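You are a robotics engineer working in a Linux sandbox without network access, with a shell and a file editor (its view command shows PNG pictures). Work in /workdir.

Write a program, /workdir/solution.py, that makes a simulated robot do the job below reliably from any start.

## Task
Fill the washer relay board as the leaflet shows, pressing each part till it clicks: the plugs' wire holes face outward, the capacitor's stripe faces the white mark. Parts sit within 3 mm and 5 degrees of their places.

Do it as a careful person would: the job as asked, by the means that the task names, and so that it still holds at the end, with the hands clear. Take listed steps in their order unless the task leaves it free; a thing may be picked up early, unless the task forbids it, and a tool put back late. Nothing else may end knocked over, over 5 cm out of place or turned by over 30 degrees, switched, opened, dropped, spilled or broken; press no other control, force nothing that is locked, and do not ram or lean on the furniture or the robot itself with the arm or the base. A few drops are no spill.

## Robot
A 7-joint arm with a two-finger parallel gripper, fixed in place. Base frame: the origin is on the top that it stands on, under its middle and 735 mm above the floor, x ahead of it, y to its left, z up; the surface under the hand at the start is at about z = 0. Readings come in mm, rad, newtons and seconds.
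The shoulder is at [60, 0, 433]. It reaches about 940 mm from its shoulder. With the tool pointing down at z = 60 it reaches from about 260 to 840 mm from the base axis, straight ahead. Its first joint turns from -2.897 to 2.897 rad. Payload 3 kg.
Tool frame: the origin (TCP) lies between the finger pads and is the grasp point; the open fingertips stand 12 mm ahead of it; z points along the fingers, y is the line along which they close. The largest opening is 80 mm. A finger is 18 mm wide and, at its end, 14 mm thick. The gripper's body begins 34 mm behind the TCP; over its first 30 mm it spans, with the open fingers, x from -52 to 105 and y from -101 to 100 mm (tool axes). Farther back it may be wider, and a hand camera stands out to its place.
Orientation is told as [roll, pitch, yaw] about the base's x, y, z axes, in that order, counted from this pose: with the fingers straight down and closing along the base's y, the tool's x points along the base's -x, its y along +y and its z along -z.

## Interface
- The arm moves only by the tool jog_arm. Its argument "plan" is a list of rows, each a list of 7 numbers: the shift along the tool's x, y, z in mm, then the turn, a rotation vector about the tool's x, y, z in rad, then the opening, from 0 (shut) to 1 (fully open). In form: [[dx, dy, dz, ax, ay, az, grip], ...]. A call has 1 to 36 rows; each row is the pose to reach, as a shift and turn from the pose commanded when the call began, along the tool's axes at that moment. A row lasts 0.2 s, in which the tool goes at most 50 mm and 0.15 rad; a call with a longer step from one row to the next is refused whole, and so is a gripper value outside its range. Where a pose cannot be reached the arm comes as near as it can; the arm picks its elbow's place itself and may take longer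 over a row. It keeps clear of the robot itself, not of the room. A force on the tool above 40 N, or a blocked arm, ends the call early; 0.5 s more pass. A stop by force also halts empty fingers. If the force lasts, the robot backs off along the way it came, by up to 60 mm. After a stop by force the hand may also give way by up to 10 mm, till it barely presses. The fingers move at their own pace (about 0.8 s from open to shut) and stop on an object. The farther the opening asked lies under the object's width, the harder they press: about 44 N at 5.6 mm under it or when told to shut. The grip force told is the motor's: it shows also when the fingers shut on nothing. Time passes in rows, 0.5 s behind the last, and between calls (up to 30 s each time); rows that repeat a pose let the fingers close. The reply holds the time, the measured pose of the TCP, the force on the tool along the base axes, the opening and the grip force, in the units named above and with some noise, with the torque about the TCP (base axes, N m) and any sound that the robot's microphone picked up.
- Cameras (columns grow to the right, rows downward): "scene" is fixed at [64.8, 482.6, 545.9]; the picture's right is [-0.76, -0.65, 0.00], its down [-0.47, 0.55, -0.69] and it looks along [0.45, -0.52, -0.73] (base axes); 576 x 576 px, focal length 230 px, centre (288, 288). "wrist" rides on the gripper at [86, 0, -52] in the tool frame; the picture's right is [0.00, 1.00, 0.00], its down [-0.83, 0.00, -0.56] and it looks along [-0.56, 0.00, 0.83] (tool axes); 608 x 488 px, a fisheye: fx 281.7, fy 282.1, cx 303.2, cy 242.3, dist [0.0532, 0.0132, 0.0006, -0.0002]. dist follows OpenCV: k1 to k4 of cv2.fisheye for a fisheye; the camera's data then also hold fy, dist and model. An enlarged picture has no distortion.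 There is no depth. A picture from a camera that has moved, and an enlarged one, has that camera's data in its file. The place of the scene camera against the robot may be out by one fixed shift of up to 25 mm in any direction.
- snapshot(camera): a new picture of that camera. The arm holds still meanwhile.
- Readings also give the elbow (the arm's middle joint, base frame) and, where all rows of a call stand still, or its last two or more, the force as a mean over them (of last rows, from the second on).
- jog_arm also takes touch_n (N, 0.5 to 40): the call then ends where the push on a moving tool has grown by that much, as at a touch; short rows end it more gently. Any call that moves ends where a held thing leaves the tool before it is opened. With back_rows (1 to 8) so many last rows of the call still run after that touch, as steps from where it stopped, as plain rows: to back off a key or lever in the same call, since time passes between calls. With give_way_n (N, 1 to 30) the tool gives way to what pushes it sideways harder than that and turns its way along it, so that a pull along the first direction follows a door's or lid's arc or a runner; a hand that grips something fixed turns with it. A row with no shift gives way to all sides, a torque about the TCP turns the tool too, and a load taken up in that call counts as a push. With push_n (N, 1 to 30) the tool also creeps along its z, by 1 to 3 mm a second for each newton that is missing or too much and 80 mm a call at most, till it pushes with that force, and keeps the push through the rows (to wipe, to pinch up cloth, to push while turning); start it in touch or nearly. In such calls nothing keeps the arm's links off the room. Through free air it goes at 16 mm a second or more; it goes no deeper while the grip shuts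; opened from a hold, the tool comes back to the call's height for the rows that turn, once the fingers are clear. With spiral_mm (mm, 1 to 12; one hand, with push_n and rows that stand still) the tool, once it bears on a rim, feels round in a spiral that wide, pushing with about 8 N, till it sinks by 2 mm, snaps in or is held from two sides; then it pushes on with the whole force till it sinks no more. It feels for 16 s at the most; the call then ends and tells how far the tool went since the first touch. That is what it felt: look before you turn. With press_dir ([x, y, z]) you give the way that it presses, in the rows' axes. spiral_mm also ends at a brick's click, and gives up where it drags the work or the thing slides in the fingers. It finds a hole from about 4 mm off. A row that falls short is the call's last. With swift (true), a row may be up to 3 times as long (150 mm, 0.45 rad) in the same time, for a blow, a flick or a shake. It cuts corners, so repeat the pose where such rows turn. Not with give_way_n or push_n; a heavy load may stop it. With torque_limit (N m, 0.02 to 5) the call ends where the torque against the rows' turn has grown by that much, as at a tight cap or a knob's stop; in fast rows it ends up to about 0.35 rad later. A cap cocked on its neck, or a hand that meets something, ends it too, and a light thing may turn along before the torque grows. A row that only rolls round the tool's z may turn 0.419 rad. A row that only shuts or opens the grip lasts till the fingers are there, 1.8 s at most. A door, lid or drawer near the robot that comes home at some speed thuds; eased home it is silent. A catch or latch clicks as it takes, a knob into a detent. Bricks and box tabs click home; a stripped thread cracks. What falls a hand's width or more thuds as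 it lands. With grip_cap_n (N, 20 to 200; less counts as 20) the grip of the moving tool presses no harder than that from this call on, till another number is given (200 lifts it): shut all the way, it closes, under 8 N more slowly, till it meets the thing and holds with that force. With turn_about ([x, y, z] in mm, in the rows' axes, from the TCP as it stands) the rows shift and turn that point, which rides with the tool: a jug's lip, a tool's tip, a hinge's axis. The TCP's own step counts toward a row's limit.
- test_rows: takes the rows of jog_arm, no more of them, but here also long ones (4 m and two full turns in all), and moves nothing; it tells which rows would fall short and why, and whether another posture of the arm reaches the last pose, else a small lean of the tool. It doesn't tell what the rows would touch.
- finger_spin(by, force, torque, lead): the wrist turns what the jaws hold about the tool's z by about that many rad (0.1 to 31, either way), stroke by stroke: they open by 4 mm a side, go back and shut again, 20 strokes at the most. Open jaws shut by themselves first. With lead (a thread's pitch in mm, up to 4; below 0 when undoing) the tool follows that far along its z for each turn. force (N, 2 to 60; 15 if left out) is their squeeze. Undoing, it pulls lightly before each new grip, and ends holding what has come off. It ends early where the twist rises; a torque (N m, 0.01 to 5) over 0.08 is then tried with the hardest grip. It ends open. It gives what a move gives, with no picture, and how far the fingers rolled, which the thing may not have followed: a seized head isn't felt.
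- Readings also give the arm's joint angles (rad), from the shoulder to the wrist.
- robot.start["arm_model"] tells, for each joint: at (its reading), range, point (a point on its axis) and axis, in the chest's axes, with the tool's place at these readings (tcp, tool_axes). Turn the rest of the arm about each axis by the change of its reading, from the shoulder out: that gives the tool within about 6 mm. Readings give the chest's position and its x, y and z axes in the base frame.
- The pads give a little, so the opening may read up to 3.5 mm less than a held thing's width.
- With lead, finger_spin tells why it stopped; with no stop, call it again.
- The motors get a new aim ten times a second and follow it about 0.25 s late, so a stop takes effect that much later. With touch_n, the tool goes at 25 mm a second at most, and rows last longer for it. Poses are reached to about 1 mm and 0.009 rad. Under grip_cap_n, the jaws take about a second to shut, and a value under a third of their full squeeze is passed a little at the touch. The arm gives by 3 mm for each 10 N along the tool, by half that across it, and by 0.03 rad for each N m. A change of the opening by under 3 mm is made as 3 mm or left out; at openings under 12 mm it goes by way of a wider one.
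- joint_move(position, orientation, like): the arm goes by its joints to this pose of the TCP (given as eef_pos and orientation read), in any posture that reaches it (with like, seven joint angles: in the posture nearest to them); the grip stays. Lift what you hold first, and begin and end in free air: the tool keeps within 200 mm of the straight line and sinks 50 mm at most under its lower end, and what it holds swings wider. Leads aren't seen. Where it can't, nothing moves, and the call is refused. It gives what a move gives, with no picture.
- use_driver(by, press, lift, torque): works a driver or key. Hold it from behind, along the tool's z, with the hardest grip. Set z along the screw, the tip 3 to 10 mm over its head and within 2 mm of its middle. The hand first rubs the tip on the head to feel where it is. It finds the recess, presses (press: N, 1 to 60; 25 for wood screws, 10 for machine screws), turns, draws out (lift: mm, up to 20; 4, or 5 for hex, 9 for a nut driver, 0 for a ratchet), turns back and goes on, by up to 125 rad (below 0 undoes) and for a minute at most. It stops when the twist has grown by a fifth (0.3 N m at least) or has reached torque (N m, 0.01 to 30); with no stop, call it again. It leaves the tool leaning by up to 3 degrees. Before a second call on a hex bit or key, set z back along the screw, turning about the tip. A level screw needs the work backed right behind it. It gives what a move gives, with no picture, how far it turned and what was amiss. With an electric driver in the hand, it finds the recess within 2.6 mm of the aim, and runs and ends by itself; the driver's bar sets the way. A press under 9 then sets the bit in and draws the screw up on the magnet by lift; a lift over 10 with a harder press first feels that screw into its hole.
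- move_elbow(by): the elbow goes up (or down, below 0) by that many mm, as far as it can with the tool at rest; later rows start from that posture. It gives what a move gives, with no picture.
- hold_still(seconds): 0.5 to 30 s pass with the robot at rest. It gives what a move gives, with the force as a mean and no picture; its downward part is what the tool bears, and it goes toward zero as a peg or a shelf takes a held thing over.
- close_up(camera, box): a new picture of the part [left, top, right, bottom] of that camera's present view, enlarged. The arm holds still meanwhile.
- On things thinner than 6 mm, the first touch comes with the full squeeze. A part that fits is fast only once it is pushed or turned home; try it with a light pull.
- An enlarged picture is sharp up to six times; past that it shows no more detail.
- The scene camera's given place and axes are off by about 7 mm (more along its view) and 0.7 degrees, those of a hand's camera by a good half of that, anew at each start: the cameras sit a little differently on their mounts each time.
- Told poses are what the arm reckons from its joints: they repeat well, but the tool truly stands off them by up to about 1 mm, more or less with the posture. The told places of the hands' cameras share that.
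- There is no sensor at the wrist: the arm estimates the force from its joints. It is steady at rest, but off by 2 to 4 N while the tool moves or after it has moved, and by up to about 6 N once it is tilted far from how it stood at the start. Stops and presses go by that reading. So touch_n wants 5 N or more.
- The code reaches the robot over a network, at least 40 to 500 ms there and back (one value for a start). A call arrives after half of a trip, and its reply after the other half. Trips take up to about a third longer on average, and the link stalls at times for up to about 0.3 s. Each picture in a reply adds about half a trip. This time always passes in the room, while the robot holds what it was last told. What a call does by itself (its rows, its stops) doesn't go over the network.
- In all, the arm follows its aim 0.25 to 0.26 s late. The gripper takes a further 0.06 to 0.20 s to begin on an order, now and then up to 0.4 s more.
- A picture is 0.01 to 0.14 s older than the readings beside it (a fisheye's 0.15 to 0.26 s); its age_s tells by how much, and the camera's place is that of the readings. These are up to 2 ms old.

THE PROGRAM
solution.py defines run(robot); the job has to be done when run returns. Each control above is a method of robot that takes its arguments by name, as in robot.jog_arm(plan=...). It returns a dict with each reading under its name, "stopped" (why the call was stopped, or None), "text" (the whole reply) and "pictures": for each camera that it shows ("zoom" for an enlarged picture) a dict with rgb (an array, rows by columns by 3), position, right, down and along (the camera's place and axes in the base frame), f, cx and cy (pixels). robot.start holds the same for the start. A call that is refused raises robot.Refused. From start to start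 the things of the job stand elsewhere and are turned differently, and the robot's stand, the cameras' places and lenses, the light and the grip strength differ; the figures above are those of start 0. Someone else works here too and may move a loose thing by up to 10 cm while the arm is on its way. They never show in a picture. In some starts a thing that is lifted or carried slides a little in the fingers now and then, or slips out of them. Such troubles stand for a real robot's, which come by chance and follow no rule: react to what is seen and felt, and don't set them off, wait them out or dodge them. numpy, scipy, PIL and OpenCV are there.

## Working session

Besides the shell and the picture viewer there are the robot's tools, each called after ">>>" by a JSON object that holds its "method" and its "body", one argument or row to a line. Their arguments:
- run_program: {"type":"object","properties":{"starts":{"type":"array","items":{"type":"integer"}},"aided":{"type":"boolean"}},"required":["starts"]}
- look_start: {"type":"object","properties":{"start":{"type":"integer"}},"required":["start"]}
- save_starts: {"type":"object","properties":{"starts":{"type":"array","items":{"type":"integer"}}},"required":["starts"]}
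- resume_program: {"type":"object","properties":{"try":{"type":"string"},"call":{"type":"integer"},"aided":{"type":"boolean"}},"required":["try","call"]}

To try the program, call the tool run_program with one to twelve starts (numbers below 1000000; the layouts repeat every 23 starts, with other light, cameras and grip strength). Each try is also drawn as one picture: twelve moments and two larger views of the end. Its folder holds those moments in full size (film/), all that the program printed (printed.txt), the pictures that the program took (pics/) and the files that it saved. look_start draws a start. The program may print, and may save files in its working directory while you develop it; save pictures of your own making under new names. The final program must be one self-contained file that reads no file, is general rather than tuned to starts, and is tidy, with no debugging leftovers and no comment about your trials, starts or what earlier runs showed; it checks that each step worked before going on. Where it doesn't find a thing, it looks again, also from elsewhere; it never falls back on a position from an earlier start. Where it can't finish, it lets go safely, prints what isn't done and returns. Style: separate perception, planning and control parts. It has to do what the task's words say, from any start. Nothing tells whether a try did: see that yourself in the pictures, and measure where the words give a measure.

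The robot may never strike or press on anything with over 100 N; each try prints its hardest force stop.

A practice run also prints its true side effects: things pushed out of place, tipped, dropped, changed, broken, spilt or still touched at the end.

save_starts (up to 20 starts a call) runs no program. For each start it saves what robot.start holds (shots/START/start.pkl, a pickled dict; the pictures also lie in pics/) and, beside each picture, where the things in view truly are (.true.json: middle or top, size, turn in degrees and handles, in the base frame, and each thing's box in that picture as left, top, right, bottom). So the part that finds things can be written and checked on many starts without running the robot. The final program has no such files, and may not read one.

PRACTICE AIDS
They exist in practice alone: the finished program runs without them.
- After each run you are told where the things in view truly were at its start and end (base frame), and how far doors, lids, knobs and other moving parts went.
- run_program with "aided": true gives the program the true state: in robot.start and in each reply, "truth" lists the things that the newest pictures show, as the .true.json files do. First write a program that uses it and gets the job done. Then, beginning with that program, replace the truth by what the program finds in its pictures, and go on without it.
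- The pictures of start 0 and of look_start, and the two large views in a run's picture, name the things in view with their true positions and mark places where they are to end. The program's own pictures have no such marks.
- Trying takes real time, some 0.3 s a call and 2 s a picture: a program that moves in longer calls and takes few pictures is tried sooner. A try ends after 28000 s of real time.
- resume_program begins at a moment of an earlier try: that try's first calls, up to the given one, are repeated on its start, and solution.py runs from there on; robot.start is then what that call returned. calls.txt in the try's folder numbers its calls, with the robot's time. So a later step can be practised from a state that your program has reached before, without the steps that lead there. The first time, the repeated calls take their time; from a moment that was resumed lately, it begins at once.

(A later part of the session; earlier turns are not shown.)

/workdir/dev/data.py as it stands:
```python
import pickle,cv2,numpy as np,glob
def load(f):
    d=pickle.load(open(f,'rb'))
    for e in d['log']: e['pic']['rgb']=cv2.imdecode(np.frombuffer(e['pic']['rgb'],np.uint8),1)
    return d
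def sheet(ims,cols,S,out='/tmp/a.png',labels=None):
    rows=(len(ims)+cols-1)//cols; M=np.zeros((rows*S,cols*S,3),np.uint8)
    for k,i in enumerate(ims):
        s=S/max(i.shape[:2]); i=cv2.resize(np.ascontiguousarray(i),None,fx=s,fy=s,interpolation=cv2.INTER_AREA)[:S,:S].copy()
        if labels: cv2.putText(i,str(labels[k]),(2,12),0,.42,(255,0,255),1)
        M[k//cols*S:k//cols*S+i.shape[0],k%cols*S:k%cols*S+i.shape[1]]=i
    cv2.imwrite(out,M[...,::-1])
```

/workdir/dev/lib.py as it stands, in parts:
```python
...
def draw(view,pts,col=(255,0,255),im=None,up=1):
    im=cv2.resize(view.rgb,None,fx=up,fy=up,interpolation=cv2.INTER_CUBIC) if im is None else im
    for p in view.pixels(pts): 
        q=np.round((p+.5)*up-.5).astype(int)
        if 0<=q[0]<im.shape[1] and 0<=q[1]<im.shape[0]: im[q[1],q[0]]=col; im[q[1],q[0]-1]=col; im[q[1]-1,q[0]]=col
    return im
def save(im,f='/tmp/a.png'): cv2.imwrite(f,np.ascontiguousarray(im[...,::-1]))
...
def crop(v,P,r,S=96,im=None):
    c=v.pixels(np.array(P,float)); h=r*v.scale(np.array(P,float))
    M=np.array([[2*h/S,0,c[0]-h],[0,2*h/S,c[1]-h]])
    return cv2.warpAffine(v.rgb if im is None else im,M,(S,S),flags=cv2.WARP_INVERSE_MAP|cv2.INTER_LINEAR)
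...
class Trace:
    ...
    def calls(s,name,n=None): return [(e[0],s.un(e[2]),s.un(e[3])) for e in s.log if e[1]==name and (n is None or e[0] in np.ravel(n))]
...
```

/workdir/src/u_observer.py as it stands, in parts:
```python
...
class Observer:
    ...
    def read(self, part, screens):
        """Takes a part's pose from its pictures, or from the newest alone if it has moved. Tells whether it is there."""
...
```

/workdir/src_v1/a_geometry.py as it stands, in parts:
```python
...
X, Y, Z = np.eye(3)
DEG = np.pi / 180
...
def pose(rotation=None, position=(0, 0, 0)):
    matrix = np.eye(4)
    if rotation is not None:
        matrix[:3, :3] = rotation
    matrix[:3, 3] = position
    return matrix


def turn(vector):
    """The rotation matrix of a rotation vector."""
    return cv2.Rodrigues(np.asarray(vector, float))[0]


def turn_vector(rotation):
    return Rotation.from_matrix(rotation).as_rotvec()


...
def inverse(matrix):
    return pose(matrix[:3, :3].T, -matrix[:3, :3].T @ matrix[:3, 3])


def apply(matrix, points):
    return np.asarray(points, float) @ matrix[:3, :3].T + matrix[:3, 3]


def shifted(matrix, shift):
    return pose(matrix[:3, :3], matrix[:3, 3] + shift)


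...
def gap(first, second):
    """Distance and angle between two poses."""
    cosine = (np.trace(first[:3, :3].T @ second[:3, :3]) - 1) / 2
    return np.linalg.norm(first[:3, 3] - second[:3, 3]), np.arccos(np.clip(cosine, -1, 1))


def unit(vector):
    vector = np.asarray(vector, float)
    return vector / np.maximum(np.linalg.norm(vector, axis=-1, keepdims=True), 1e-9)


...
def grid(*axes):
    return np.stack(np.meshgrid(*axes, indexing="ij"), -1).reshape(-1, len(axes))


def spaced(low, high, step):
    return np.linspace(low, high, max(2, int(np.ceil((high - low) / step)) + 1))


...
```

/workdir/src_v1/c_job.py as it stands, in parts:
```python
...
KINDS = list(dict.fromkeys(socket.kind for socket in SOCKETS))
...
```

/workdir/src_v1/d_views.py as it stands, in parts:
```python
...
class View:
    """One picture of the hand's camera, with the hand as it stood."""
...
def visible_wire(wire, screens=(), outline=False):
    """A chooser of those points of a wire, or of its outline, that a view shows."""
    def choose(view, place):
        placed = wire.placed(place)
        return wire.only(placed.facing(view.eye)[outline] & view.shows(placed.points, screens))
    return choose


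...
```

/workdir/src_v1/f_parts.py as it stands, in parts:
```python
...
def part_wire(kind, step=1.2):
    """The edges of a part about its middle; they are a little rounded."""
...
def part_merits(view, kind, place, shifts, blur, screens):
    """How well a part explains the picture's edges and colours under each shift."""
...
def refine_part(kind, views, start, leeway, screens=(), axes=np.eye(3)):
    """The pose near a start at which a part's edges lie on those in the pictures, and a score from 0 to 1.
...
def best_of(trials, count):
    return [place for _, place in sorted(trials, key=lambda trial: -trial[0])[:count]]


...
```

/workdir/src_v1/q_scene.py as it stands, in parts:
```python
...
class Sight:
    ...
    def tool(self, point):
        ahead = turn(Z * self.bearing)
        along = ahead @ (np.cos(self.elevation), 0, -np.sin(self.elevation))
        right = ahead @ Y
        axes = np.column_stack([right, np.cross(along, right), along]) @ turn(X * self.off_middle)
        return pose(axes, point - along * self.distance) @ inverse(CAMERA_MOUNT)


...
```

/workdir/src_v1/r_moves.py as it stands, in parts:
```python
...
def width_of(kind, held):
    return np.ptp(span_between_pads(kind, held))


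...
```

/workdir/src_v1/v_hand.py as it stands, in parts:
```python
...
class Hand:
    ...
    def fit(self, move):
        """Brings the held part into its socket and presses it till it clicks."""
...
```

```bash
cd /workdir && cat src/v_hand.py src/w_job.py dev/trace.py dev/sum.sh dev/ed.py; ls dev runs
```

```text
# ======================================================================================
# Control: taking parts, setting them down and pressing them home
# ======================================================================================

TOUCH = 8.0
PRESSES = (29.0, 37.0)


class Hand:
    """Carries out moves, and checks each stage by sight, by feel or by ear."""

    def __init__(self, arm, observer):
        self.arm, self.observer, self.scene = arm, observer, observer.scene
        self.part, self.held = None, None

    def make(self, move):
        self.take(move)
        self.carry(move.bring)
        if move.socket:
            self.fit(move)
        else:
            self.set_down(move.bring, move.held)

    def take(self, move):
        arm, part, reach = self.arm, move.part, move.take
        arm.grip(reach.opening)
        arm.follow(move.way)
        if not self.observer.confirm(part):
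            raise Blocked(f"the {part.kind.name} isn't as it was")
        tool = part.place @ inverse(move.held)
        arm.line(shifted(tool, reach.back))
        if not arm.line(tool, step=5, touch_n=TOUCH + 1):
            part.doubt()
            arm.line(shifted(tool, reach.back), step=10)
            raise Blocked(f"the fingers met something on their way to the {part.kind.name}", reach.tool)
        held = squeezed(part.kind, inverse(arm.tool) @ part.place)
        arm.grip(0)
        if not self.fits_the_jaws(part.kind, held):
            part.doubt()
            arm.grip(reach.opening)
            arm.line(shifted(tool, reach.back), step=10)
            raise Blocked(f"the fingers didn't close on the {part.kind.name} as they should", reach.tool)
        self.part, self.held = part, held
        self.scene.parts.remove(part)
        if not arm.line(shifted(tool, reach.back), step=10):
            raise Blocked(f"the {part.kind.name} didn't come up", reach.tool)

    def fits_the_jaws(self, kind, held):
        return -4.0 < self.arm.opening - width_of(kind, held) < 2.0

    def carry(self, reach, give=35.0):
        """Brings the held part to the start of a reach."""
        arm, load = self.arm, load_of(self.part.kind, self.held)
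        order = np.argsort(reach.costs_from(arm.joints))
        ways = (self.scene.space(give=give).path(arm.joints, reach.joints[index], arm.opening, load)
                for give in (0, give) for index in (order[0], order[len(order) // 2]))
        way = next((way for way in ways if way is not None), None)
        if way is None:
            raise Blocked(f"there is no way for the {self.part.kind.name}", reach.tool)
        arm.follow(way)

    def look_at_load(self):
        if not self.fits_the_jaws(self.part.kind, self.held):
            raise Blocked(f"the {self.part.kind.name} has slipped")
        self.held = self.observer.measure_held(self.part.kind, self.held)

    def let_go(self, place, opening, back):
        """Opens the fingers and draws back, leaving the part at about a pose."""
        part, self.part = self.part, None
        part.place = place
        self.scene.parts.append(part)
        self.arm.relax()
        self.arm.grip(opening)
        self.arm.line(shifted(self.arm.aim, back), step=9)
        return part

    def set_down(self, reach, planned):
        """Lowers the held part till it touches the ground, leaning as it was planned to, and lets it go."""
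        arm, kind = self.arm, self.part.kind
        self.look_at_load()
        ground = apply(reach.tool @ planned, part_skin(kind))[:, 2].min()
        swing = turn_vector(self.held[:3, :3] @ planned[:3, :3].T)[1]
        space = self.scene.space(give=35)
        for share in (1, 0.5, 0):
            tool = reach.tool @ pose(turn(Y * -swing * share))
            tool = shifted(tool, Z * (ground - apply(tool @ self.held, part_skin(kind))[:, 2].min()))
            if space.hand_room(tool, reach.opening) > -FINGER_MARGIN:
                break
        if not arm.line(shifted(tool, Z * 4), step=6, touch_n=TOUCH + 2):
            arm.line(reach.start, step=10)
            raise Blocked(f"the place for the {kind.name} isn't free", reach.tool)
        arm.line(shifted(tool, Z * -2), step=1, touch_n=6)
        self.let_go(coming_to_rest(kind, tool @ self.held), reach.opening, reach.back).doubt()

    def fit(self, move):
        """Brings the held part into its socket and presses it till it clicks."""
        arm, socket, kind = self.arm, move.socket, self.part.kind
        for _ in range(3):
            self.look_at_load()
            board = self.observer.measure_socket(socket, [kind.box.grown(1).placed(arm.tool @ self.held)])
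            seat = nearest_seat(board, socket, move.bring.tool @ self.held)
            tool = seat @ inverse(self.held)
            if self.scene.space(give=35).hand_room(self.scene.board @ inverse(board) @ tool, move.bring.opening) < -1.5:
                raise Blocked(f"the {kind.name} sits badly in the fingers")
            clicks = arm.clicks
            depth = self.press(tool)
            if arm.clicks > clicks or depth < 2:
                break
            arm.relax()
            arm.line(move.bring.start, step=9)
        else:
            raise Blocked(f"the {kind.name} doesn't go into {socket.name}", move.bring.tool)
        clicked = arm.clicks > clicks
        part = self.let_go(self.scene.board @ inverse(board) @ seat, move.bring.opening, move.bring.back)
        part.socket, part.views = socket, []
        if not clicked:
            clicked = self.press_on_top(part, move.bring.tool)
        error = self.observer.seating_error(part)
        if error is None and not clicked or error is not None and (error[0] > 2.5 or error[1] > 6 * DEG) and not clicked:
            part.socket = None
            part.doubt()
            raise Blocked(f"the {kind.name} doesn't sit in {socket.name}", move.bring.tool)

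    def press(self, tool):
        """Lowers the held part towards its seat, feels for the socket if it meets the rim, and presses.

        Gives the height over the seat at which the tool ended.
        """
        arm, clicks = self.arm, self.arm.clicks

        def height():
            return arm.tool[2, 3] - tool[2, 3]

        arm.line(shifted(tool, Z * 20))
        if not arm.line(shifted(tool, Z * 8), step=4, touch_n=TOUCH + 2):
            return height()
        arm.line(shifted(tool, Z * -5), step=1, touch_n=TOUCH)
        if height() > 3 and arm.clicks == clicks:
            arm.rows([arm.aim] * 4, push_n=28, spiral_mm=4, press_dir=(-Z @ arm.aim[:3, :3]).tolist())
        for force in PRESSES:
            if arm.clicks == clicks and height() < 3:
                arm.line(shifted(arm.aim, Z * -12), step=1, touch_n=force)
        return height()

    def press_on_top(self, part, like):
        """Presses a part home with the shut fingertips. Tells whether it clicked."""
        arm, clicks = self.arm, self.arm.clicks
        tips = finger_points(0) @ like[:3, :3].T
        lowest = tips[tips[:, 2] < tips[:, 2].min() + 1].mean(0)
        tool = pose(like[:3, :3], part.middle + Z * part.kind.half[2] - lowest)
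        arm.grip(0)
        arm.line(shifted(tool, Z * 12))
        arm.line(shifted(tool, Z * -12), step=1, touch_n=PRESSES[-1])
        arm.line(shifted(tool, Z * 25), step=9)
        arm.grip(40)
        return arm.clicks > clicks

    def recover(self):
        """After a mishap: gets clear, and sets down what is still held or notes where it was lost."""
        arm = self.arm
        if self.scene.space(give=35).hand_room(arm.tool, arm.opening) < 3:
            arm.relax()
            arm.rise(25, touch_n=20)
        if self.part is None:
            return
        if arm.opening < min(self.part.kind.size) - 5:
            self.observer.last_seen.append(arm.tool[:3, 3] * (1, 1, 0))
            self.part = None
            arm.grip(FULL_OPENING / 2)
            return
        self.part.place = arm.tool @ self.held
        for reach in emergency_reaches(self.scene, self.part, self.held, arm.tool):
            try:
                self.carry(reach)
                return self.set_down(reach, self.held)
            except Blocked:
                continue
        raise Blocked(f"the {self.part.kind.name} could not be set down")


# ======================================================================================
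# The job, step by step
# ======================================================================================

MOST_MOVES = 14


class Fitter:
    """Fills the sockets in the leaflet's order."""

    def __init__(self, arm):
        self.arm, self.observer = arm, Observer(arm)
        self.scene = self.hand = None

    def work(self):
        self.observer.survey()
        self.scene, self.hand = self.observer.scene, Hand(self.arm, self.observer)
        for socket in SOCKETS:
            if not self.fill(socket):
                break

    def fill(self, socket):
        for _ in range(MOST_MOVES):
            try:
                self.advance(socket)
            except Blocked as trouble:
                print(f"{socket.name}: {trouble}")
                self.scene.mishaps += [] if trouble.tool is None else [trouble.tool]
                self.hand.recover()
            if socket not in self.scene.empty_sockets():
                return True
        return False

    def advance(self, socket):
        """Does the next thing that brings a socket nearer to being filled."""
        scene, arm = self.scene, self.arm
        self.observer.inspect_all()
        if socket.kind in scene.missing():
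            self.observer.search()
        for part in sorted(scene.loose(socket.kind), key=lambda part: (not part.sure, not part.upright, -part.last_moved)):
            move = plan_move(scene, part, socket, arm.joints, arm.opening)
            if move:
                part.last_moved = arm.reply["t"]
                return self.hand.make(move)
        raise Blocked(f"there is no way to bring a {socket.kind.name}")


def run(robot):
    fitter = Fitter(Arm(robot))
    try:
        fitter.work()
    except Blocked as trouble:
        print(f"Stopped: {trouble}")
    empty = fitter.scene.empty_sockets() if fitter.scene else SOCKETS
    print("Not done: " + ", ".join(socket.name for socket in empty) if empty else "The board is filled.")


# ---------------------------------------------------------------- DEV TRACE
import pickle, time, io
np.set_printoptions(precision=2, suppress=True, linewidth=200)
class _D: n=0; log=[]; things=[]; t0=time.time(); arm=None; scene=None
def _p(*a): print(_D.n,*a,flush=True)
def _f(a,d=1): return '('+' '.join(f'{x:.{d}f}' for x in np.ravel(a))+')'
def _pp(T): return _f(T[:3,3])+f' tilt {np.degrees(np.arccos(np.clip(T[2,2],-1,1))):.0f} yaw {np.degrees(yaw_of(T)):.1f}'
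def _dd(A,B): E=inverse(A)@B; return _f(E[:3,3])+_f(np.degrees(turn_vector(E[:3,:3])))
def _truth(p):
    if not _D.things: return ''
    t=min(_D.things,key=lambda t:np.linalg.norm(np.subtract(t['centre'],p)))
    return f" | true {t['name'][:9]} d{_f(np.subtract(p,t['centre']))} tilt {t['tilt']} yaw {t['yaw']}"
class _Proxy:
    def __init__(s,r): s.r=r; s.start=r.start; s.Refused=r.Refused
    def __getattr__(s,n):
        def call(**k):
            try: r=getattr(s.r,n)(**k)
            except s.Refused as e: _p('    REFUSED',n,str(e)[:60],_f(_D.obs.arm.joints,2),'>',_f(k.get('like',[0]),2),_f(k.get('position',[0]),0)); raise
            _D.n+=1
            t=r.get('truth'); t=t['things'] if isinstance(t,dict) else t
            if t: _D.things=[x for x in t if 'size' in x and max(x['size'])<40]
            if n in('jog_arm','joint_move') and (r.get('stopped') or r.get('heard') or 'touch_n' in k and k['touch_n']>15):
                _p('   ',n,{a:k[a] for a in k if a in('touch_n','push_n')},r['eef_pos'],'F',r['force'],'w',r['gripper_width'],(r.get('stopped') or '').split(';')[0][-60:],r.get('heard') or '',r.get('the tool went since the first touch') or '')
            return r
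        return call
_vi=View.__init__
def _vinit(s,*a): _vi(s,*a); s.n=_D.n
View.__init__=_vinit
View.__getstate__=lambda s:{k:v for k,v in vars(s).items() if k not in('rgb','layers')}
def _plain(x):
    if isinstance(x,View): return ('View',x.__getstate__()|{'lens':(x.lens.error,x.lens.balance)})
    if isinstance(x,Kind): return ('Kind',KINDS.index(x))
    if isinstance(x,Box): return ('Box',x.frame,x.half)
    if isinstance(x,Socket): return ('Socket',SOCKETS.index(x))
    if isinstance(x,Part): return ('Part',{k:_plain(v) for k,v in vars(x).items()})
    if isinstance(x,(list,tuple)): return [_plain(y) for y in x]
    return x if isinstance(x,(np.ndarray,int,float,str,bool,np.floating,np.bool_)) else None
def _wrap(name,show,keep=True):
    f=globals()[name]
    def g(*a,**k):
        t=time.time(); pa=_plain(a) if keep else None; r=f(*a,**k); s=show(r,*a,**k)
        if keep: _D.log.append((_D.n,name,pa,_plain(r)))
        if s: _p(name,s,f'[{time.time()-t:.0f}s]'*(time.time()-t>3))
        return r
    globals()[name]=g
_wrap('fit_board',lambda r,v,g,*a,**k:f'{r[1]:.2f} {_dd(g,r[0])}')
_wrap('calibrate',lambda r,*a:f'{_f(r[0],3)} {_pp(r[1])} worst {r[2]:.2f}')
_wrap('find_leaflet',lambda r,*a:'None' if r is None else _pp(r))
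_wrap('read_part',lambda r,k,vs,*a:f'{k.name} v{[v.n for v in vs]} {r[1]:.2f} {"SURE " if r[2] else ""}{_pp(r[0])}'+_truth(r[0][:3,3]) if r[1]>.4 else f'{k.name} {r[1]:.2f}')
_wrap('relocate',lambda r,k,v,T,*a:f'{k.name} {r[1]:.2f} d{_f(r[0][:3,3]-T[:3,3])} {np.degrees(gap(T,r[0])[1]):.1f}')
_wrap('locate_held',lambda r,k,v,T:f'{k.name} {r[1]:.2f} d{_f(r[0][:3,3]-T[:3,3])}{_f(np.degrees(turn_vector(r[0][:3,:3]@T[:3,:3].T)))}'+_truth(apply(v.tool,r[0][:3,3])))
_wrap('face_stripe',lambda r,vs,T,*a:f'{r[1]:.2f} turned {np.degrees(gap(T,r[0])[1]):.0f} yaw {np.degrees(yaw_of(r[0])):.0f}')
_wrap('orient',lambda r,k,vs,*a:'' if len(vs)<2 or min(r[1:])>.3 else f'{k.name} {r[1]:.2f} {r[2]:.2f}')
_wrap('locate',lambda r,*a,**k:'')
_wrap('find_spots',lambda r,*a:'')
def _tilt(T): return f'{np.degrees(np.arcsin(T[2,0])):.0f}'
def _sm(m,scene,part,socket,q,w):
    _D.log.append((_D.n,'scene',dict(home=scene.home,board=scene.board,furniture=_plain(scene.furniture),parts=_plain(scene.parts),failed=list(scene.mishaps),kept=list(scene.kept_free),part=scene.parts.index(part),socket=_plain(socket),q=q,w=w),None))
    return f'== {socket.name if socket else "-"} {part.kind.name} '+('NONE' if not m else f'{"FIT" if m.socket else "SET"} tilt {_tilt(m.take.tool)}>{_tilt(m.bring.tool)} open {m.take.opening:.0f} to {_f(m.bring.tool[:3,3],0)}')
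_wrap('plan_move',_sm,False)
def _wm(cls,name,show):
    f=getattr(cls,name)
    def g(s,*a,**k):
        r=f(s,*a,**k); t=show(r,s,*a,**k)
        if t: _p(name,t)
        return r
    setattr(cls,name,g)
_wm(Observer,'scan',lambda r,s,*a,**k:' '.join(f'{p.kind.name[:6]}:{c:.2f}{_f(p.middle[:2],0)}' for c,p in s.sightings if c>.55))
_wm(Observer,'seating_error',lambda r,s,p:('None' if r is None else f'{r[0]:.1f} {np.degrees(r[1]):.1f}')+_truth(p.middle))
_wm(Hand,'press',lambda r,s,T:f'{r:.1f} off {_f((s.arm.tool-T)[:2,3])}')
_run=run
def run(robot):
    oi=Observer.__init__
    def ni(s,arm): oi(s,arm); _D.obs=s
    Observer.__init__=ni
    try: _run(_Proxy(robot))
    finally:
        H=_D.obs.scene and _D.obs.scene.heaps
        pickle.dump(dict(log=_D.log,heaps=H and (H.to_map,H.heights)),open('trace.pkl','wb')); _p('real',round(time.time()-_D.t0),'robot',_D.obs.arm.reply['t'])
#!/bin/bash
# compact summary of a traced run
for r in "$@"; do d=$(ls -d /workdir/runs/*$r | tail -1); echo "## $d"; grep -E "plan_move|^[A-Z]|REFUSED|real|slide|stroke" $d/printed.txt | sed -E 's/plan_move == //; s/ open [0-9]+//; s/ tilt / /' | cut -c1-${W:-130}; done
def sub(f,a,b):
    f='/workdir/src/'+f if '/' not in f else f
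    s=open(f).read(); assert a in s,(f,a); open(f,'w').write(s.replace(a,b,1))
dev:
base.py
collect.py
data.py
dev2.py
ed.py
exp1.py
exp2.py
fitboard.py
fitboard2.py
layouts.py
lib.py
mkscenes.py
mont.py
montc.py
run_collect.py
sum.sh
t_board.py
t_dims.py
t_locate.py
t_plan.py
tab3.py
trace.py

runs:
002_start1
004_start22
005_start22
006_start21
007_start22
008_start22
009_start113
009_start114
010_start100
010_start101
010_start102
010_start92
010_start93
010_start94
010_start95
010_start96
010_start97
010_start98
010_start99
011_start103
011_start104
011_start105
011_start106
011_start107
011_start108
011_start109
011_start110
011_start111
011_start112
011_start113
012_start110
013_start100
014_start100
015_start120
015_start133
016_start120
016_start133
```

View /workdir/start0/pics/000_scene.png

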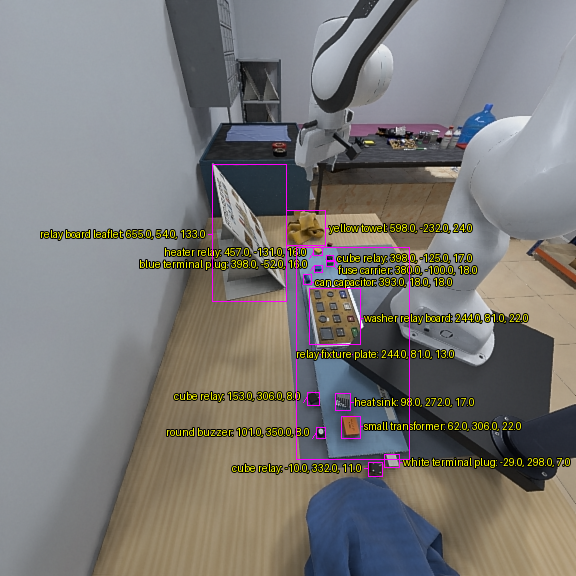

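```bash
cd /workdir && cat dev/lib.py dev/t_plan.py dev/layouts.py; ls data; nproc; free -m
```

```text
import sys,glob,time,pickle; sys.path.insert(0,'/workdir/dev')
from data import load,sheet
for _f in sorted(glob.glob('/workdir/src/*.py')): exec(compile(open(_f).read(),_f,'exec'))
exec(open('/workdir/dev/layouts.py').read())
BP={v[2]:flat_pose(*v[0],v[1]*DEG) for v in LAY.values()}
np.set_printoptions(precision=3,suppress=True,linewidth=170)
def dataset(k):
    d=load(f'/workdir/data/{k}.pkl'); lens=Lens(); V={}
    for e in d['log']:
        if e['tag']=='scene0': continue
        v=View(e['pic'],lens,e['tool'],e['open']); v.P=e['P']; v.true_tool=e['tool']; V.setdefault(e['tag'],[]).append(v)
    return V,lens,d['things']
def draw(view,pts,col=(255,0,255),im=None,up=1):
    im=cv2.resize(view.rgb,None,fx=up,fy=up,interpolation=cv2.INTER_CUBIC) if im is None else im
    for p in view.pixels(pts): 
        q=np.round((p+.5)*up-.5).astype(int)
        if 0<=q[0]<im.shape[1] and 0<=q[1]<im.shape[0]: im[q[1],q[0]]=col; im[q[1],q[0]-1]=col; im[q[1]-1,q[0]]=col
    return im
def save(im,f='/tmp/a.png'): cv2.imwrite(f,np.ascontiguousarray(im[...,::-1]))
def cdataset(k):
    V,lens,th=dataset(k); lens.error,lens.balance,B=pickle.load(open('/workdir/data/cal.pkl','rb'))[k]
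    return V,lens,th,B
NAMES={'small transformer':TRANSFORMER,'can capacitor':CAPACITOR,'heat sink':HEAT_SINK,'heater relay':HEATER_RELAY,'cube relay':CUBE_RELAY,'round buzzer':BUZZER,'fuse carrier':FUSE,'red terminal plug':RED_PLUG,'white terminal plug':WHITE_PLUG,'blue terminal plug':BLUE_PLUG}
def crop(v,P,r,S=96,im=None):
    c=v.pixels(np.array(P,float)); h=r*v.scale(np.array(P,float))
    M=np.array([[2*h/S,0,c[0]-h],[0,2*h/S,c[1]-h]])
    return cv2.warpAffine(v.rgb if im is None else im,M,(S,S),flags=cv2.WARP_INVERSE_MAP|cv2.INTER_LINEAR)
def scene_of(k):
    B,L,h,parts=pickle.load(open(f'/workdir/data/scene{k}.pkl','rb'))
    H=Heaps.__new__(Heaps); vars(H).update(h); H.distances=H.distances.astype(np.float32)
    S=Scene(B,leaflet_boxes(L),H); S.parts=[Part(KINDS[i],T,True) for i,T in parts]; return S
import json,os
def rundir(r): return r if os.path.isdir(r) else sorted(glob.glob(f'/workdir/runs/*{r}'))[-1]
class Trace:
    def __init__(s,r):
        s.dir=rundir(r); d=pickle.load(open(s.dir+'/trace.pkl','rb')); s.log=d['log']; s.h=d['heaps']; s.pics=None
    def heaps(s):
        H=Heaps.__new__(Heaps); H.to_map,H.heights=s.h
        free=np.arange(0,330,MAP_STEP)>=H.heights[...,None]; free[0,0,0]=False
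        H.distances=np.float32(np.where(free,ndimage.distance_transform_edt(free)-.5,.5-ndimage.distance_transform_edt(~free))*MAP_STEP); return H
    def picture(s,d):
        if s.pics is None: s.pics=[(f,json.load(open(f))) for f in sorted(glob.glob(s.dir+'/pics/*.json')) if 'true' not in f]
        f=min(s.pics,key=lambda p:np.abs(np.subtract(p[1]['position'],d['told'][:3,3])).sum()+10*np.abs(np.subtract(p[1]['along'],d['told'][:3,2])).sum()+abs(p[1].get('f',0)-d['focal'][0]))[0]
        return cv2.imread(f[:-5]+'.png')[...,::-1].copy()
    def un(s,x):
        if isinstance(x,tuple):
            if x[0]=='View':
                v=View.__new__(View); vars(v).update(x[1]); v.lens=Lens(); v.lens.error,v.lens.balance=x[1]['lens']; v.layers={}; v.rgb=s.picture(x[1]); return v
            if x[0]=='Kind': return KINDS[x[1]]
            if x[0]=='Socket': return SOCKETS[x[1]]
            if x[0]=='Box': return Box(x[1],x[2])
            if x[0]=='Part': return Part(**{k:(s.un(v) if k!='views' else []) for k,v in x[1].items()})
        if isinstance(x,list): return [s.un(y) for y in x]
        return x
    def calls(s,name,n=None): return [(e[0],s.un(e[2]),s.un(e[3])) for e in s.log if e[1]==name and (n is None or e[0] in np.ravel(n))]
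    def scene(s,n):
        d=[e[2] for e in s.log if e[1]=='scene' and e[0]<=n][-1]
        S=Scene(d['home'],[],s.heaps()); S.board=d['board']; S.furniture=s.un(d['furniture']); S.parts=s.un(d['parts']); S.mishaps=d['failed']; S.kept_free=d['kept']
        return S,S.parts[d['part']],s.un(d['socket']),d['q'],d['w']
def show_fit(v,kind,T,S=200,r=28): return crop(v,T[:3,3],r,S,draw(v,apply(T,visible_wire(part_wire(kind))(v,T).points)))
exec(open('/workdir/dev/lib.py').read())
def desc(T): return f"{np.degrees(np.arcsin(T[2,0])):.0f}"
def dry(S,k,q=np.array([0,-.2,0,2.3,0,1.0,-.3])):
    t0=time.time(); log=[]
    for s in SOCKETS:
        row=''
        for it in range(5):
            for p in S.loose(s.kind):
                m=plan_move(S,p,s,q,80)
                if m: break
            if not m: row+='NOPLAN'+str(apply(inverse(S.home),p.middle).round()); S.parts.remove(p); break
            q=m.bring.joints[m.bring.costs_from(m.way[-1]).argmin()]
            if m.socket: p.place,p.socket=S.board@s.seat,s; row+='I'+(desc(m.bring.tool) if abs(m.bring.tool[2,0])>.01 else ''); break
            flip=abs(m.rests[2,2]-p.place[2,2])>.7 and p.lean<.09
            row+=('F' if flip else 'M')+desc(m.take.tool)+','; p.place=m.rests
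        log.append(s.name+':'+row)
    print(k,round(time.time()-t0),' '.join(log),flush=True)
if __name__=='__main__' and sys.argv[0].endswith('t_plan.py'):
    for k in map(int,sys.argv[1:]): dry(scene_of(k),k)
LAY={(393.0, 18.0): ([244.0, 81.0], -45.0, 0), (398.0, -52.0): ([244.0, 81.0], -45.0, 0), (313.0, 40.0): ([209, 117], -45, 1), (311.0, -55.0): ([209, 117], -45, 1), (220.0, -134.0): ([293.0, -32.0], -135.0, 2), (166.0, -145.0): ([293.0, -32.0], -135.0, 2), (381.0, 22.0): ([244.0, 81.0], -45.0, 3), (349.0, -40.0): ([244.0, 81.0], -45.0, 3), (372.0, -453.0): ([230, -115], -90, 4), (307.0, -334.0): ([230, -115], -90, 4), (249.0, -300.0): ([230, -115], -90, 5), (268.0, -243.0): ([230, -115], -90, 5), (460.0, -10.0): ([209.0, 117.0], -45.0, 6), (351.0, 65.0): ([209.0, 117.0], -45.0, 6), (278.0, -284.0): ([230.0, -115.0], -90.0, 7), (167.0, -294.0): ([230.0, -115.0], -90.0, 7), (153.0, -304.0): ([230.0, -115.0], -90.0, 8), (159.0, -266.0): ([230.0, -115.0], -90.0, 8), (198.0, -303.0): ([230.0, -115.0], -90.0, 9), (132.0, -295.0): ([230.0, -115.0], -90.0, 9), (330.0, -565.0): ([230.0, -215.0], -90.0, 10), (170.0, -399.0): ([230.0, -215.0], -90.0, 10), (275.0, -249.0): ([230.0, -115.0], -90.0, 11), (177.0, -287.0): ([230.0, -115.0], -90.0, 11), (163.0, -172.0): ([230.0, -15.0], -90.0, 12), (308.0, -289.0): ([230.0, -15.0], -90.0, 12), (261.0, -153.0): ([230, -15], -90, 13), (261.0, -187.0): ([230, -15], -90, 13), (285.0, -244.0): ([230.0, -115.0], -90.0, 14), (151.0, -265.0): ([230.0, -115.0], -90.0, 14), (309.0, -439.0): ([230.0, -215.0], -90.0, 15), (268.0, -353.0): ([230.0, -215.0], -90.0, 15), (308.0, -543.0): ([230.0, -215.0], -90.0, 16), (324.0, -494.0): ([230.0, -215.0], -90.0, 16), (166.0, -307.0): ([230.0, -115.0], -90.0, 17), (260.0, -247.0): ([230.0, -115.0],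 -90.0, 17), (283.0, 242.0): ([230.0, 385.0], -90.0, 18), (158.0, 248.0): ([230.0, 385.0], -90.0, 18), (325.0, -445.0): ([230.0, -115.0], -90.0, 19), (237.0, -298.0): ([230.0, -115.0], -90.0, 19), (273.0, -81.0): ([230.0, 85.0], -90.0, 20), (167.0, -77.0): ([230.0, 85.0], -90.0, 20), (331.0, 81.0): ([173.0, 152.0], -45.0, 21), (253.0, 45.0): ([173.0, 152.0], -45.0, 21), (244.0, -3.0): ([230.0, 185.0], -90.0, 22), (168.0, 53.0): ([230.0, 185.0], -90.0, 22)}
0.pkl
1.pkl
10.pkl
11.pkl
12.pkl
13.pkl
14.pkl
15.pkl
16.pkl
17.pkl
18.pkl
19.pkl
2.pkl
20.pkl
21.pkl
22.pkl
3.pkl
4.pkl
5.pkl
6.pkl
7.pkl
8.pkl
9.pkl
cal.pkl
scene0.pkl
scene1.pkl
scene10.pkl
scene11.pkl
scene12.pkl
scene13.pkl
scene14.pkl
scene15.pkl
scene16.pkl
scene17.pkl
scene18.pkl
scene19.pkl
scene2.pkl
scene20.pkl
scene21.pkl
scene22.pkl
scene3.pkl
scene4.pkl
scene5.pkl
scene6.pkl
scene7.pkl
scene8.pkl
scene9.pkl
things.pkl
2
               total        used        free      shared  buff/cache   available
Mem:            3984         317        3193          13         697        3667
Swap:              0           0           0
```

```bash
cd /workdir && export OMP_NUM_THREADS=1 OPENBLAS_NUM_THREADS=1 && cat > /tmp/h1.py <<'E'
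exec(open('/workdir/dev/lib.py').read())
ims=[]
H=[]
for r in ('016_start120','016_start133'):
    T=Trace(r)
    for n,a,res in T.calls('locate_held'):
        H.append((r,n,KINDS.index(a[0]),a[1].rgb,a[1].__dict__.copy(),a[2],res))
print(len(H))
seen={}
for r,n,k,rgb,d,held,res in H:
    v=View.__new__(View); vars(v).update(d)
    key=(k,round(float(held[2,2])*2))
    seen[key]=seen.get(key,0)+1
    if seen[key]>1: continue
    P=v.tool@held
    im=crop(v,P[:3,3],27,250,draw(v,apply(P,visible_wire(part_wire(KINDS[k]))(v,P).points)))
    cv2.putText(im,f'{n} {res[1]:.2f}',(2,14),0,.5,(255,255,0))
    ims.append(im)
ims=ims[:24]
while len(ims)%6: ims.append(ims[0]*0)
save(np.vstack([np.hstack(ims[i:i+6]) for i in range(0,len(ims),6)]))
E
python3 /tmp/h1.py
```

```text
50
```

View /tmp/a.png

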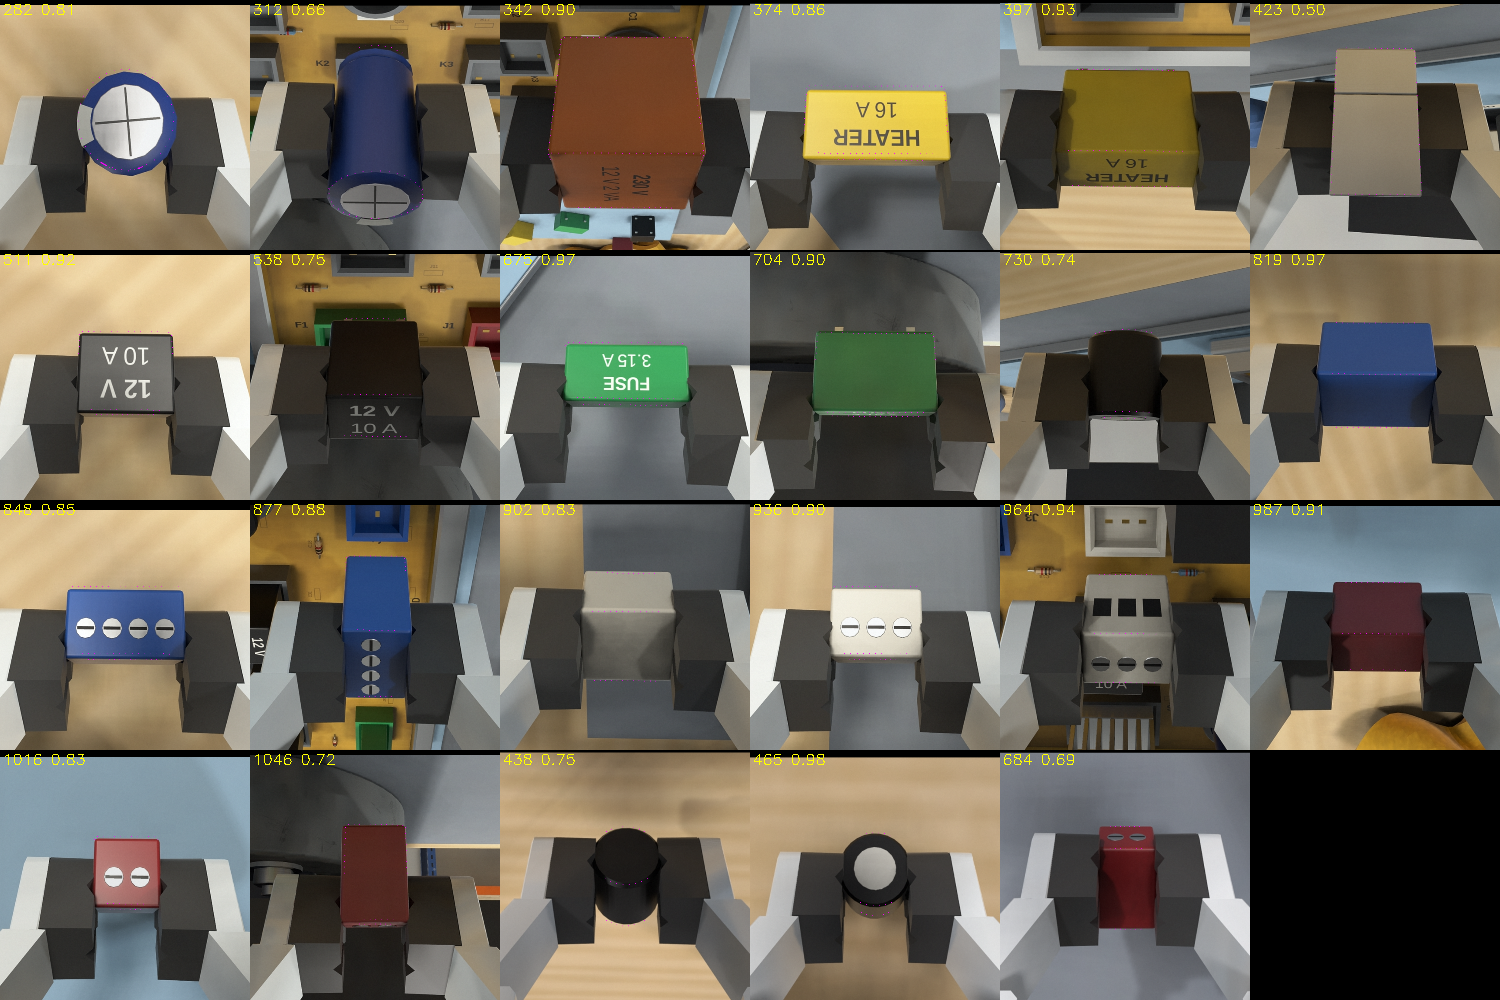

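```bash
cd /workdir && export OMP_NUM_THREADS=1 OPENBLAS_NUM_THREADS=1 && cat > /tmp/h2.py <<'E'
exec(open('/workdir/dev/lib.py').read())
H=[]
for r in ('016_start120','016_start133'):
    T=Trace(r)
    for n,a,res in T.calls('locate_held'): H.append((r[-3:],n,a[0],a[1],a[2],res))
def lh(kind, view, held):
    view.opening = width_of(kind, held) + 5.4
    axes, place = view.tool[:3, :3], view.tool @ held
    ray = unit(place[:3, 3] - view.eye)
    def rated(start, leeway):
        found, score = refine_part(kind, [view], start, leeway, axes=axes)
        shift = found[:3, 3] - place[:3, 3]
        return found, score, score - 0.012 * abs(shift[2]) - 0.03 * np.hypot(*shift[:2]) - 0.4 * gap(found, place)[1]
    fits = [rated(place, (0.5, 0.3, 0.5, 0.01, 0.03, 0.01))]
    if fits[0][2] < 0.75:
        shifts = grid(spaced(-7, 7, 1.0), [0], spaced(-4, 12, 1.0)) @ axes.T
        pen=0.015*np.abs(shifts[:,2])+0.04*np.hypot(shifts[:,0],shifts[:,1])
        trials=[]
        for angle in np.arange(-30, 31, 5) * DEG:
            P=pose(turn(axes[:, 1] * angle) @ place[:3, :3], place[:3, 3])
            m=part_merits(view,kind,P,shifts,0.7,())-pen-0.5*abs(angle)
            trials.append((m.max(),shifted(P,shifts[m.argmax()])))
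        fits += [rated(trial, (0.7, 0.3, 0.7, 0.01, 0.05, 0.01)) for trial in best_of(trials, 3)]
    found, score, _ = max(fits, key=lambda fit: fit[2])
    return inverse(view.tool) @ found, score, fits[0][1]
def dd(A,B): return (A[:3,3]-B[:3,3])[[0,2]].round(1), round(float(np.degrees(turn_vector(A[:3,:3]@B[:3,:3].T)[1])),1)
for r,n,k,v,held,res in H:
    a=lh(k,v,held)
    g=-Z@v.tool[:3,:3]; g[1]=0
    b=lh(k,v,shifted(held,-g*4)); c=lh(k,v,pose(turn(Y*.2)@held[:3,:3],held[:3,3]-g*3)); d=lh(k,v,shifted(held,X*3))
    print(r,n,k.name[:6],f'{a[1]:.2f}',*dd(a[0],held),'|',f'{b[2]:.2f}',*dd(b[0],a[0]),'|',f'{c[2]:.2f}',*dd(c[0],a[0]),'|',f'{d[2]:.2f}',*dd(d[0],a[0]))
E
python3 /tmp/h2.py
```

```text
120 282 capaci 0.81 [-0.4 -0.7] -0.3 | 0.83 [ 3.2 -2.1] 0.4 | 0.25 [3.6 0.7] 11.3 | 0.17 [ 1.5 -1.1] 0.1
120 312 capaci 0.77 [-0.2 -0.2] -0.3 | 0.51 [ 0.3 -0.4] -0.9 | 0.55 [ 0.3 -0.6] -2.0 | 0.50 [ 1.2 -0.6] 0.1
120 342 transf 0.90 [ 0.1 -0.2] 0.2 | 0.39 [ 0.5 -0.4] 0.0 | 0.65 [0.2 0. ] -0.9 | 0.73 [ 1.5 -0.9] 0.3
120 374 heater 0.93 [-0.2 -0.4] 2.5 | 0.72 [ 3.2 -2.2] 0.6 | 0.73 [ 2.5 -0.4] 8.3 | 0.34 [1.9 0.1] 8.5
120 397 heater 0.87 [ 0. -0.] -0.7 | 0.39 [-0.  -0.1] 3.5 | 0.45 [ 0.3 -0.6] 11.5 | 0.69 [ 1.  -0.8] -1.7
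120 423 heat s 0.50 [-0.  -0.1] 0.3 | 0.21 [ 0.2 -0.4] -0.8 | 0.25 [0.8 1.8] 9.8 | 0.14 [ 1.9 -1.9] -0.2
120 455 heat s 0.34 [-0.  0.] 0.3 | 0.03 [-0.4  0.6] 4.8 | 0.05 [-1.4  1.7] 10.2 | 0.26 [ 2.8 -0.2] -0.6
120 458 heat s 0.50 [ 0.8 -0.3] 0.6 | 0.05 [-0.7  0.2] 0.0 | 0.04 [-0.9  0.9] 6.1 | 0.31 [-0. -0.] 0.0
120 485 heat s 0.70 [-0.1 -0.2] 0.3 | -0.05 [ 1.9 -1. ] 0.7 | 0.30 [-1.   0.2] -1.2 | 0.51 [ 1.9 -1. ] 0.6
120 511 cube r 0.81 [-0.1 -0. ] 0.8 | 0.74 [ 2.  -1.5] 1.6 | 0.38 [1.6 0.4] 10.9 | 0.43 [1.  0.9] 11.7
120 538 cube r 0.81 [-0.3 -0.4] 0.7 | 0.51 [-0. -0.] 0.4 | 0.43 [-0.   0.1] 1.0 | 0.58 [3.4 0.5] -0.7
120 567 cube r 0.79 [-0.1 -0.1] 1.0 | 0.65 [ 0.9 -0.8] 1.2 | 0.32 [-0.5  2.2] 12.6 | 0.27 [2.  0.1] 11.0
120 594 cube r 0.86 [-0.1 -0.1] 0.4 | 0.51 [-0.  0.] 0.1 | 0.53 [0. 0.] 0.5 | 0.49 [ 3.  -1.8] 0.8
120 621 cube r 0.82 [ 1.1 -0.9] 2.2 | 0.68 [-0.2  0.1] -0.0 | 0.44 [0.6 1.3] 9.4 | 0.33 [-0.  0.] 0.0
120 648 cube r 0.87 [-0.2 -0.3] 0.7 | 0.45 [ 1.  -0.7] 0.1 | 0.45 [-0.  0.] 0.4 | 0.43 [ 1.  -0.7] 0.1
120 675 fuse c 0.94 [-0.2 -0.2] -0.3 | 0.76 [ 3.3 -2.3] -0.1 | 0.72 [ 2.6 -0.5] 11.1 | 0.52 [ 2.3 -0.5] 9.8
120 704 fuse c 0.88 [0.2 0.2] -0.2 | 0.29 [-0.2  0.2] -0.1 | 0.24 [0.4 0.2] 11.5 | 0.74 [ 1.7 -1.2] 0.2
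120 730 buzzer 0.73 [-0. -0.] 4.8 | 0.30 [ 0.4 -0.3] -0.1 | 0.30 [0.7 0.5] 6.2 | 0.38 [ 2.  -1.9] -4.8
120 757 buzzer 0.71 [-0.2 -0.1] 1.1 | 0.42 [ 0.4 -0.6] -1.0 | 0.41 [ 0.4 -0.6] 9.6 | 0.47 [-0.  0.] -0.0
120 819 blue p 0.89 [0.1 0.1] 1.1 | 0.39 [ 0.1 -0. ] 0.3 | 0.42 [ 0.1 -0. ] 0.5 | 0.67 [ 1.8 -1.1] 1.6
120 848 blue p 0.87 [-0.1 -0.2] 1.5 | 0.80 [ 3.1 -2.5] 0.4 | 0.83 [ 2.8 -1.2] 8.4 | 0.46 [ 2.  -1.1] 4.2
120 877 blue p 0.86 [-0.1 -0.2] 0.3 | 0.55 [ 0.4 -0.4] 0.0 | 0.58 [ 0.5 -0.4] 0.2 | 0.62 [ 2.9 -1.8] 0.9
120 902 white  0.78 [0.2 0.2] 1.7 | 0.35 [-0.1  0.1] 0.0 | 0.36 [ 0.5 -0.2] 2.2 | 0.56 [ 1.  -0.9] -0.6
120 936 white  0.80 [0.  0.1] 1.9 | 0.73 [ 1.  -0.6] 1.5 | 0.53 [ 3.1 -1.2] 9.4 | 0.43 [0. 0.] 1.5
120 964 white  0.90 [ 0.1 -0. ] -0.4 | 0.50 [ 0.2 -0.4] 1.7 | 0.65 [ 0.6 -0.7] 2.0 | 0.48 [ 1.6 -1.1] -0.6
120 987 red pl 0.87 [ 0. -0.] -0.5 | 0.41 [ 0.  -0.1] -0.6 | 0.43 [ 0. -0.] 0.3 | 0.40 [ 1.7 -1.2] -0.4
120 1016 red pl 0.84 [-0.  0.] 1.1 | 0.68 [ 2.1 -1.5] 3.1 | 0.67 [ 3.2 -1. ] 10.0 | 0.51 [ 1.1 -0.9] 1.6
120 1046 red pl 0.77 [-0.1 -0.2] 0.0 | 0.42 [ 0.1 -0.3] -0.4 | 0.41 [0.9 0.9] 15.8 | 0.38 [ 2.  -1.8] -0.4
133 161 capaci 0.87 [0.3 1.5] 7.3 | 0.70 [ 1.4 -3.3] -7.2 | 0.46 [ 2.  -1.4] -0.0 | 0.34 [ 1.8 -1.2] 0.1
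133 186 capaci 0.77 [0.  0.1] -0.3 | 0.46 [ 0.9 -1.1] -1.8 | 0.50 [0.  0.1] 0.4 | 0.51 [ 3.  -2.1] -0.9
133 216 transf 0.95 [0.3 0.1] -0.7 | 0.38 [ 0.1 -0.1] -0.0 | 0.58 [ 0.1 -0.1] 0.1 | 0.81 [ 2.  -0.8] 1.5
133 239 heater 0.82 [0.1 0.2] 0.4 | 0.50 [0. 0.] 0.1 | 0.59 [0.1 0. ] 0.3 | 0.72 [ 1.8 -1.1] 0.7
133 262 heat s 0.80 [-0.2 -0.3] 0.2 | 0.03 [-0. -0.] -0.1 | 0.32 [0.  0.1] 0.5 | 0.58 [ 3.1 -1.8] 0.9
133 284 cube r 0.76 [-0.1 -0.1] -0.5 | 0.34 [ 0.4 -0.7] -2.5 | 0.37 [-0.  -0.3] 7.4 | 0.47 [ 1.2 -0.7] 0.3
133 306 cube r 0.78 [-0.4 -0.6] 0.6 | 0.46 [ 0.3 -0.4] 0.6 | 0.48 [ 0.7 -0.9] 6.3 | 0.46 [ 3.5 -2.2] 2.9
133 335 cube r 0.75 [0.3 0.4] 3.8 | 0.63 [ 0.9 -0.7] -0.1 | 0.28 [-0.1  1.7] 9.4 | 0.39 [ 2.5 -0.4] 8.6
133 360 cube r 0.80 [0.3 0.4] -0.0 | 0.34 [-0.3  0.7] 2.5 | 0.40 [0.  0.2] 1.1 | 0.70 [ 2.4 -0.8] 0.6
133 387 fuse c 0.82 [-0. -0.] -0.5 | 0.39 [-0.  -0.3] -2.3 | 0.42 [-0.2 -0.2] -3.4 | 0.46 [ 2.  -1.9] -4.5
133 413 fuse c 0.95 [-0.1 -0.1] -0.4 | 0.41 [ 0.3 -0.5] 1.4 | 0.40 [ 0.3 -0.4] 1.9 | 0.41 [ 1.8 -1.1] 0.5
133 438 buzzer 0.77 [-0.  0.] 4.8 | 0.25 [ 0. -0.] 0.0 | 0.32 [ 0. -0.] 1.4 | 0.41 [ 3.2 -1.7] -4.6
133 465 buzzer 0.82 [0.1 1.2] 9.6 | 0.61 [ 1.9 -1.7] -3.5 | 0.49 [ 2.3 -1.8] -2.5 | 0.46 [ 2.9 -1.1] 9.5
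133 489 buzzer 0.61 [-0.1 -1. ] 0.8 | 0.37 [-0.8  0.2] -1.0 | 0.46 [-0.8  0.2] 10.4 | 0.45 [ 1.  -1.1] -0.8
133 557 blue p 0.87 [0.1 0.2] 0.7 | 0.40 [-0.2  0.2] 0.5 | 0.43 [ 0.6 -0.4] 1.2 | 0.64 [ 1.1 -0.8] 0.8
133 586 blue p 0.81 [0.3 0.4] -0.4 | 0.70 [-1.3  2. ] 3.7 | 0.27 [ 2.9 -0.3] 11.4 | 0.65 [ 3.5 -0.6] 11.0
133 609 blue p 0.83 [0.1 0.1] -0.4 | 0.56 [ 0. -0.] -0.1 | 0.57 [0.1 0. ] 0.3 | 0.56 [ 2.7 -2.2] -0.4
133 632 white  0.83 [0. 0.] -0.6 | 0.73 [ 3.1 -2.4] 0.7 | 0.38 [1.3 1.2] 11.4 | 0.58 [1.2 0.4] 4.9
133 660 white  0.77 [-0.3 -0.3] 0.6 | 0.47 [ 0.4 -0.5] -0.0 | 0.49 [-0.1 -0.2] 10.5 | 0.36 [ 1.3 -0.7] 2.8
133 684 red pl 0.88 [0.  0.1] 0.0 | 0.57 [ 0.9 -0.4] 4.4 | 0.57 [ 0.5 -0.6] 1.8 | 0.55 [ 1.  -1.1] 1.1
133 715 red pl 0.80 [0.4 0.6] 4.7 | 0.68 [-3.4  2.7] -2.3 | 0.37 [0.2 0.8] 5.2 | 0.55 [ 2.4 -0.7] 7.7
133 740 red pl 0.91 [-0.1 -0. ] 0.5 | 0.56 [-0.  0.] 0.6 | 0.56 [-0.  -0.1] 11.0 | 0.53 [ 0.7 -0.3] 0.9
```

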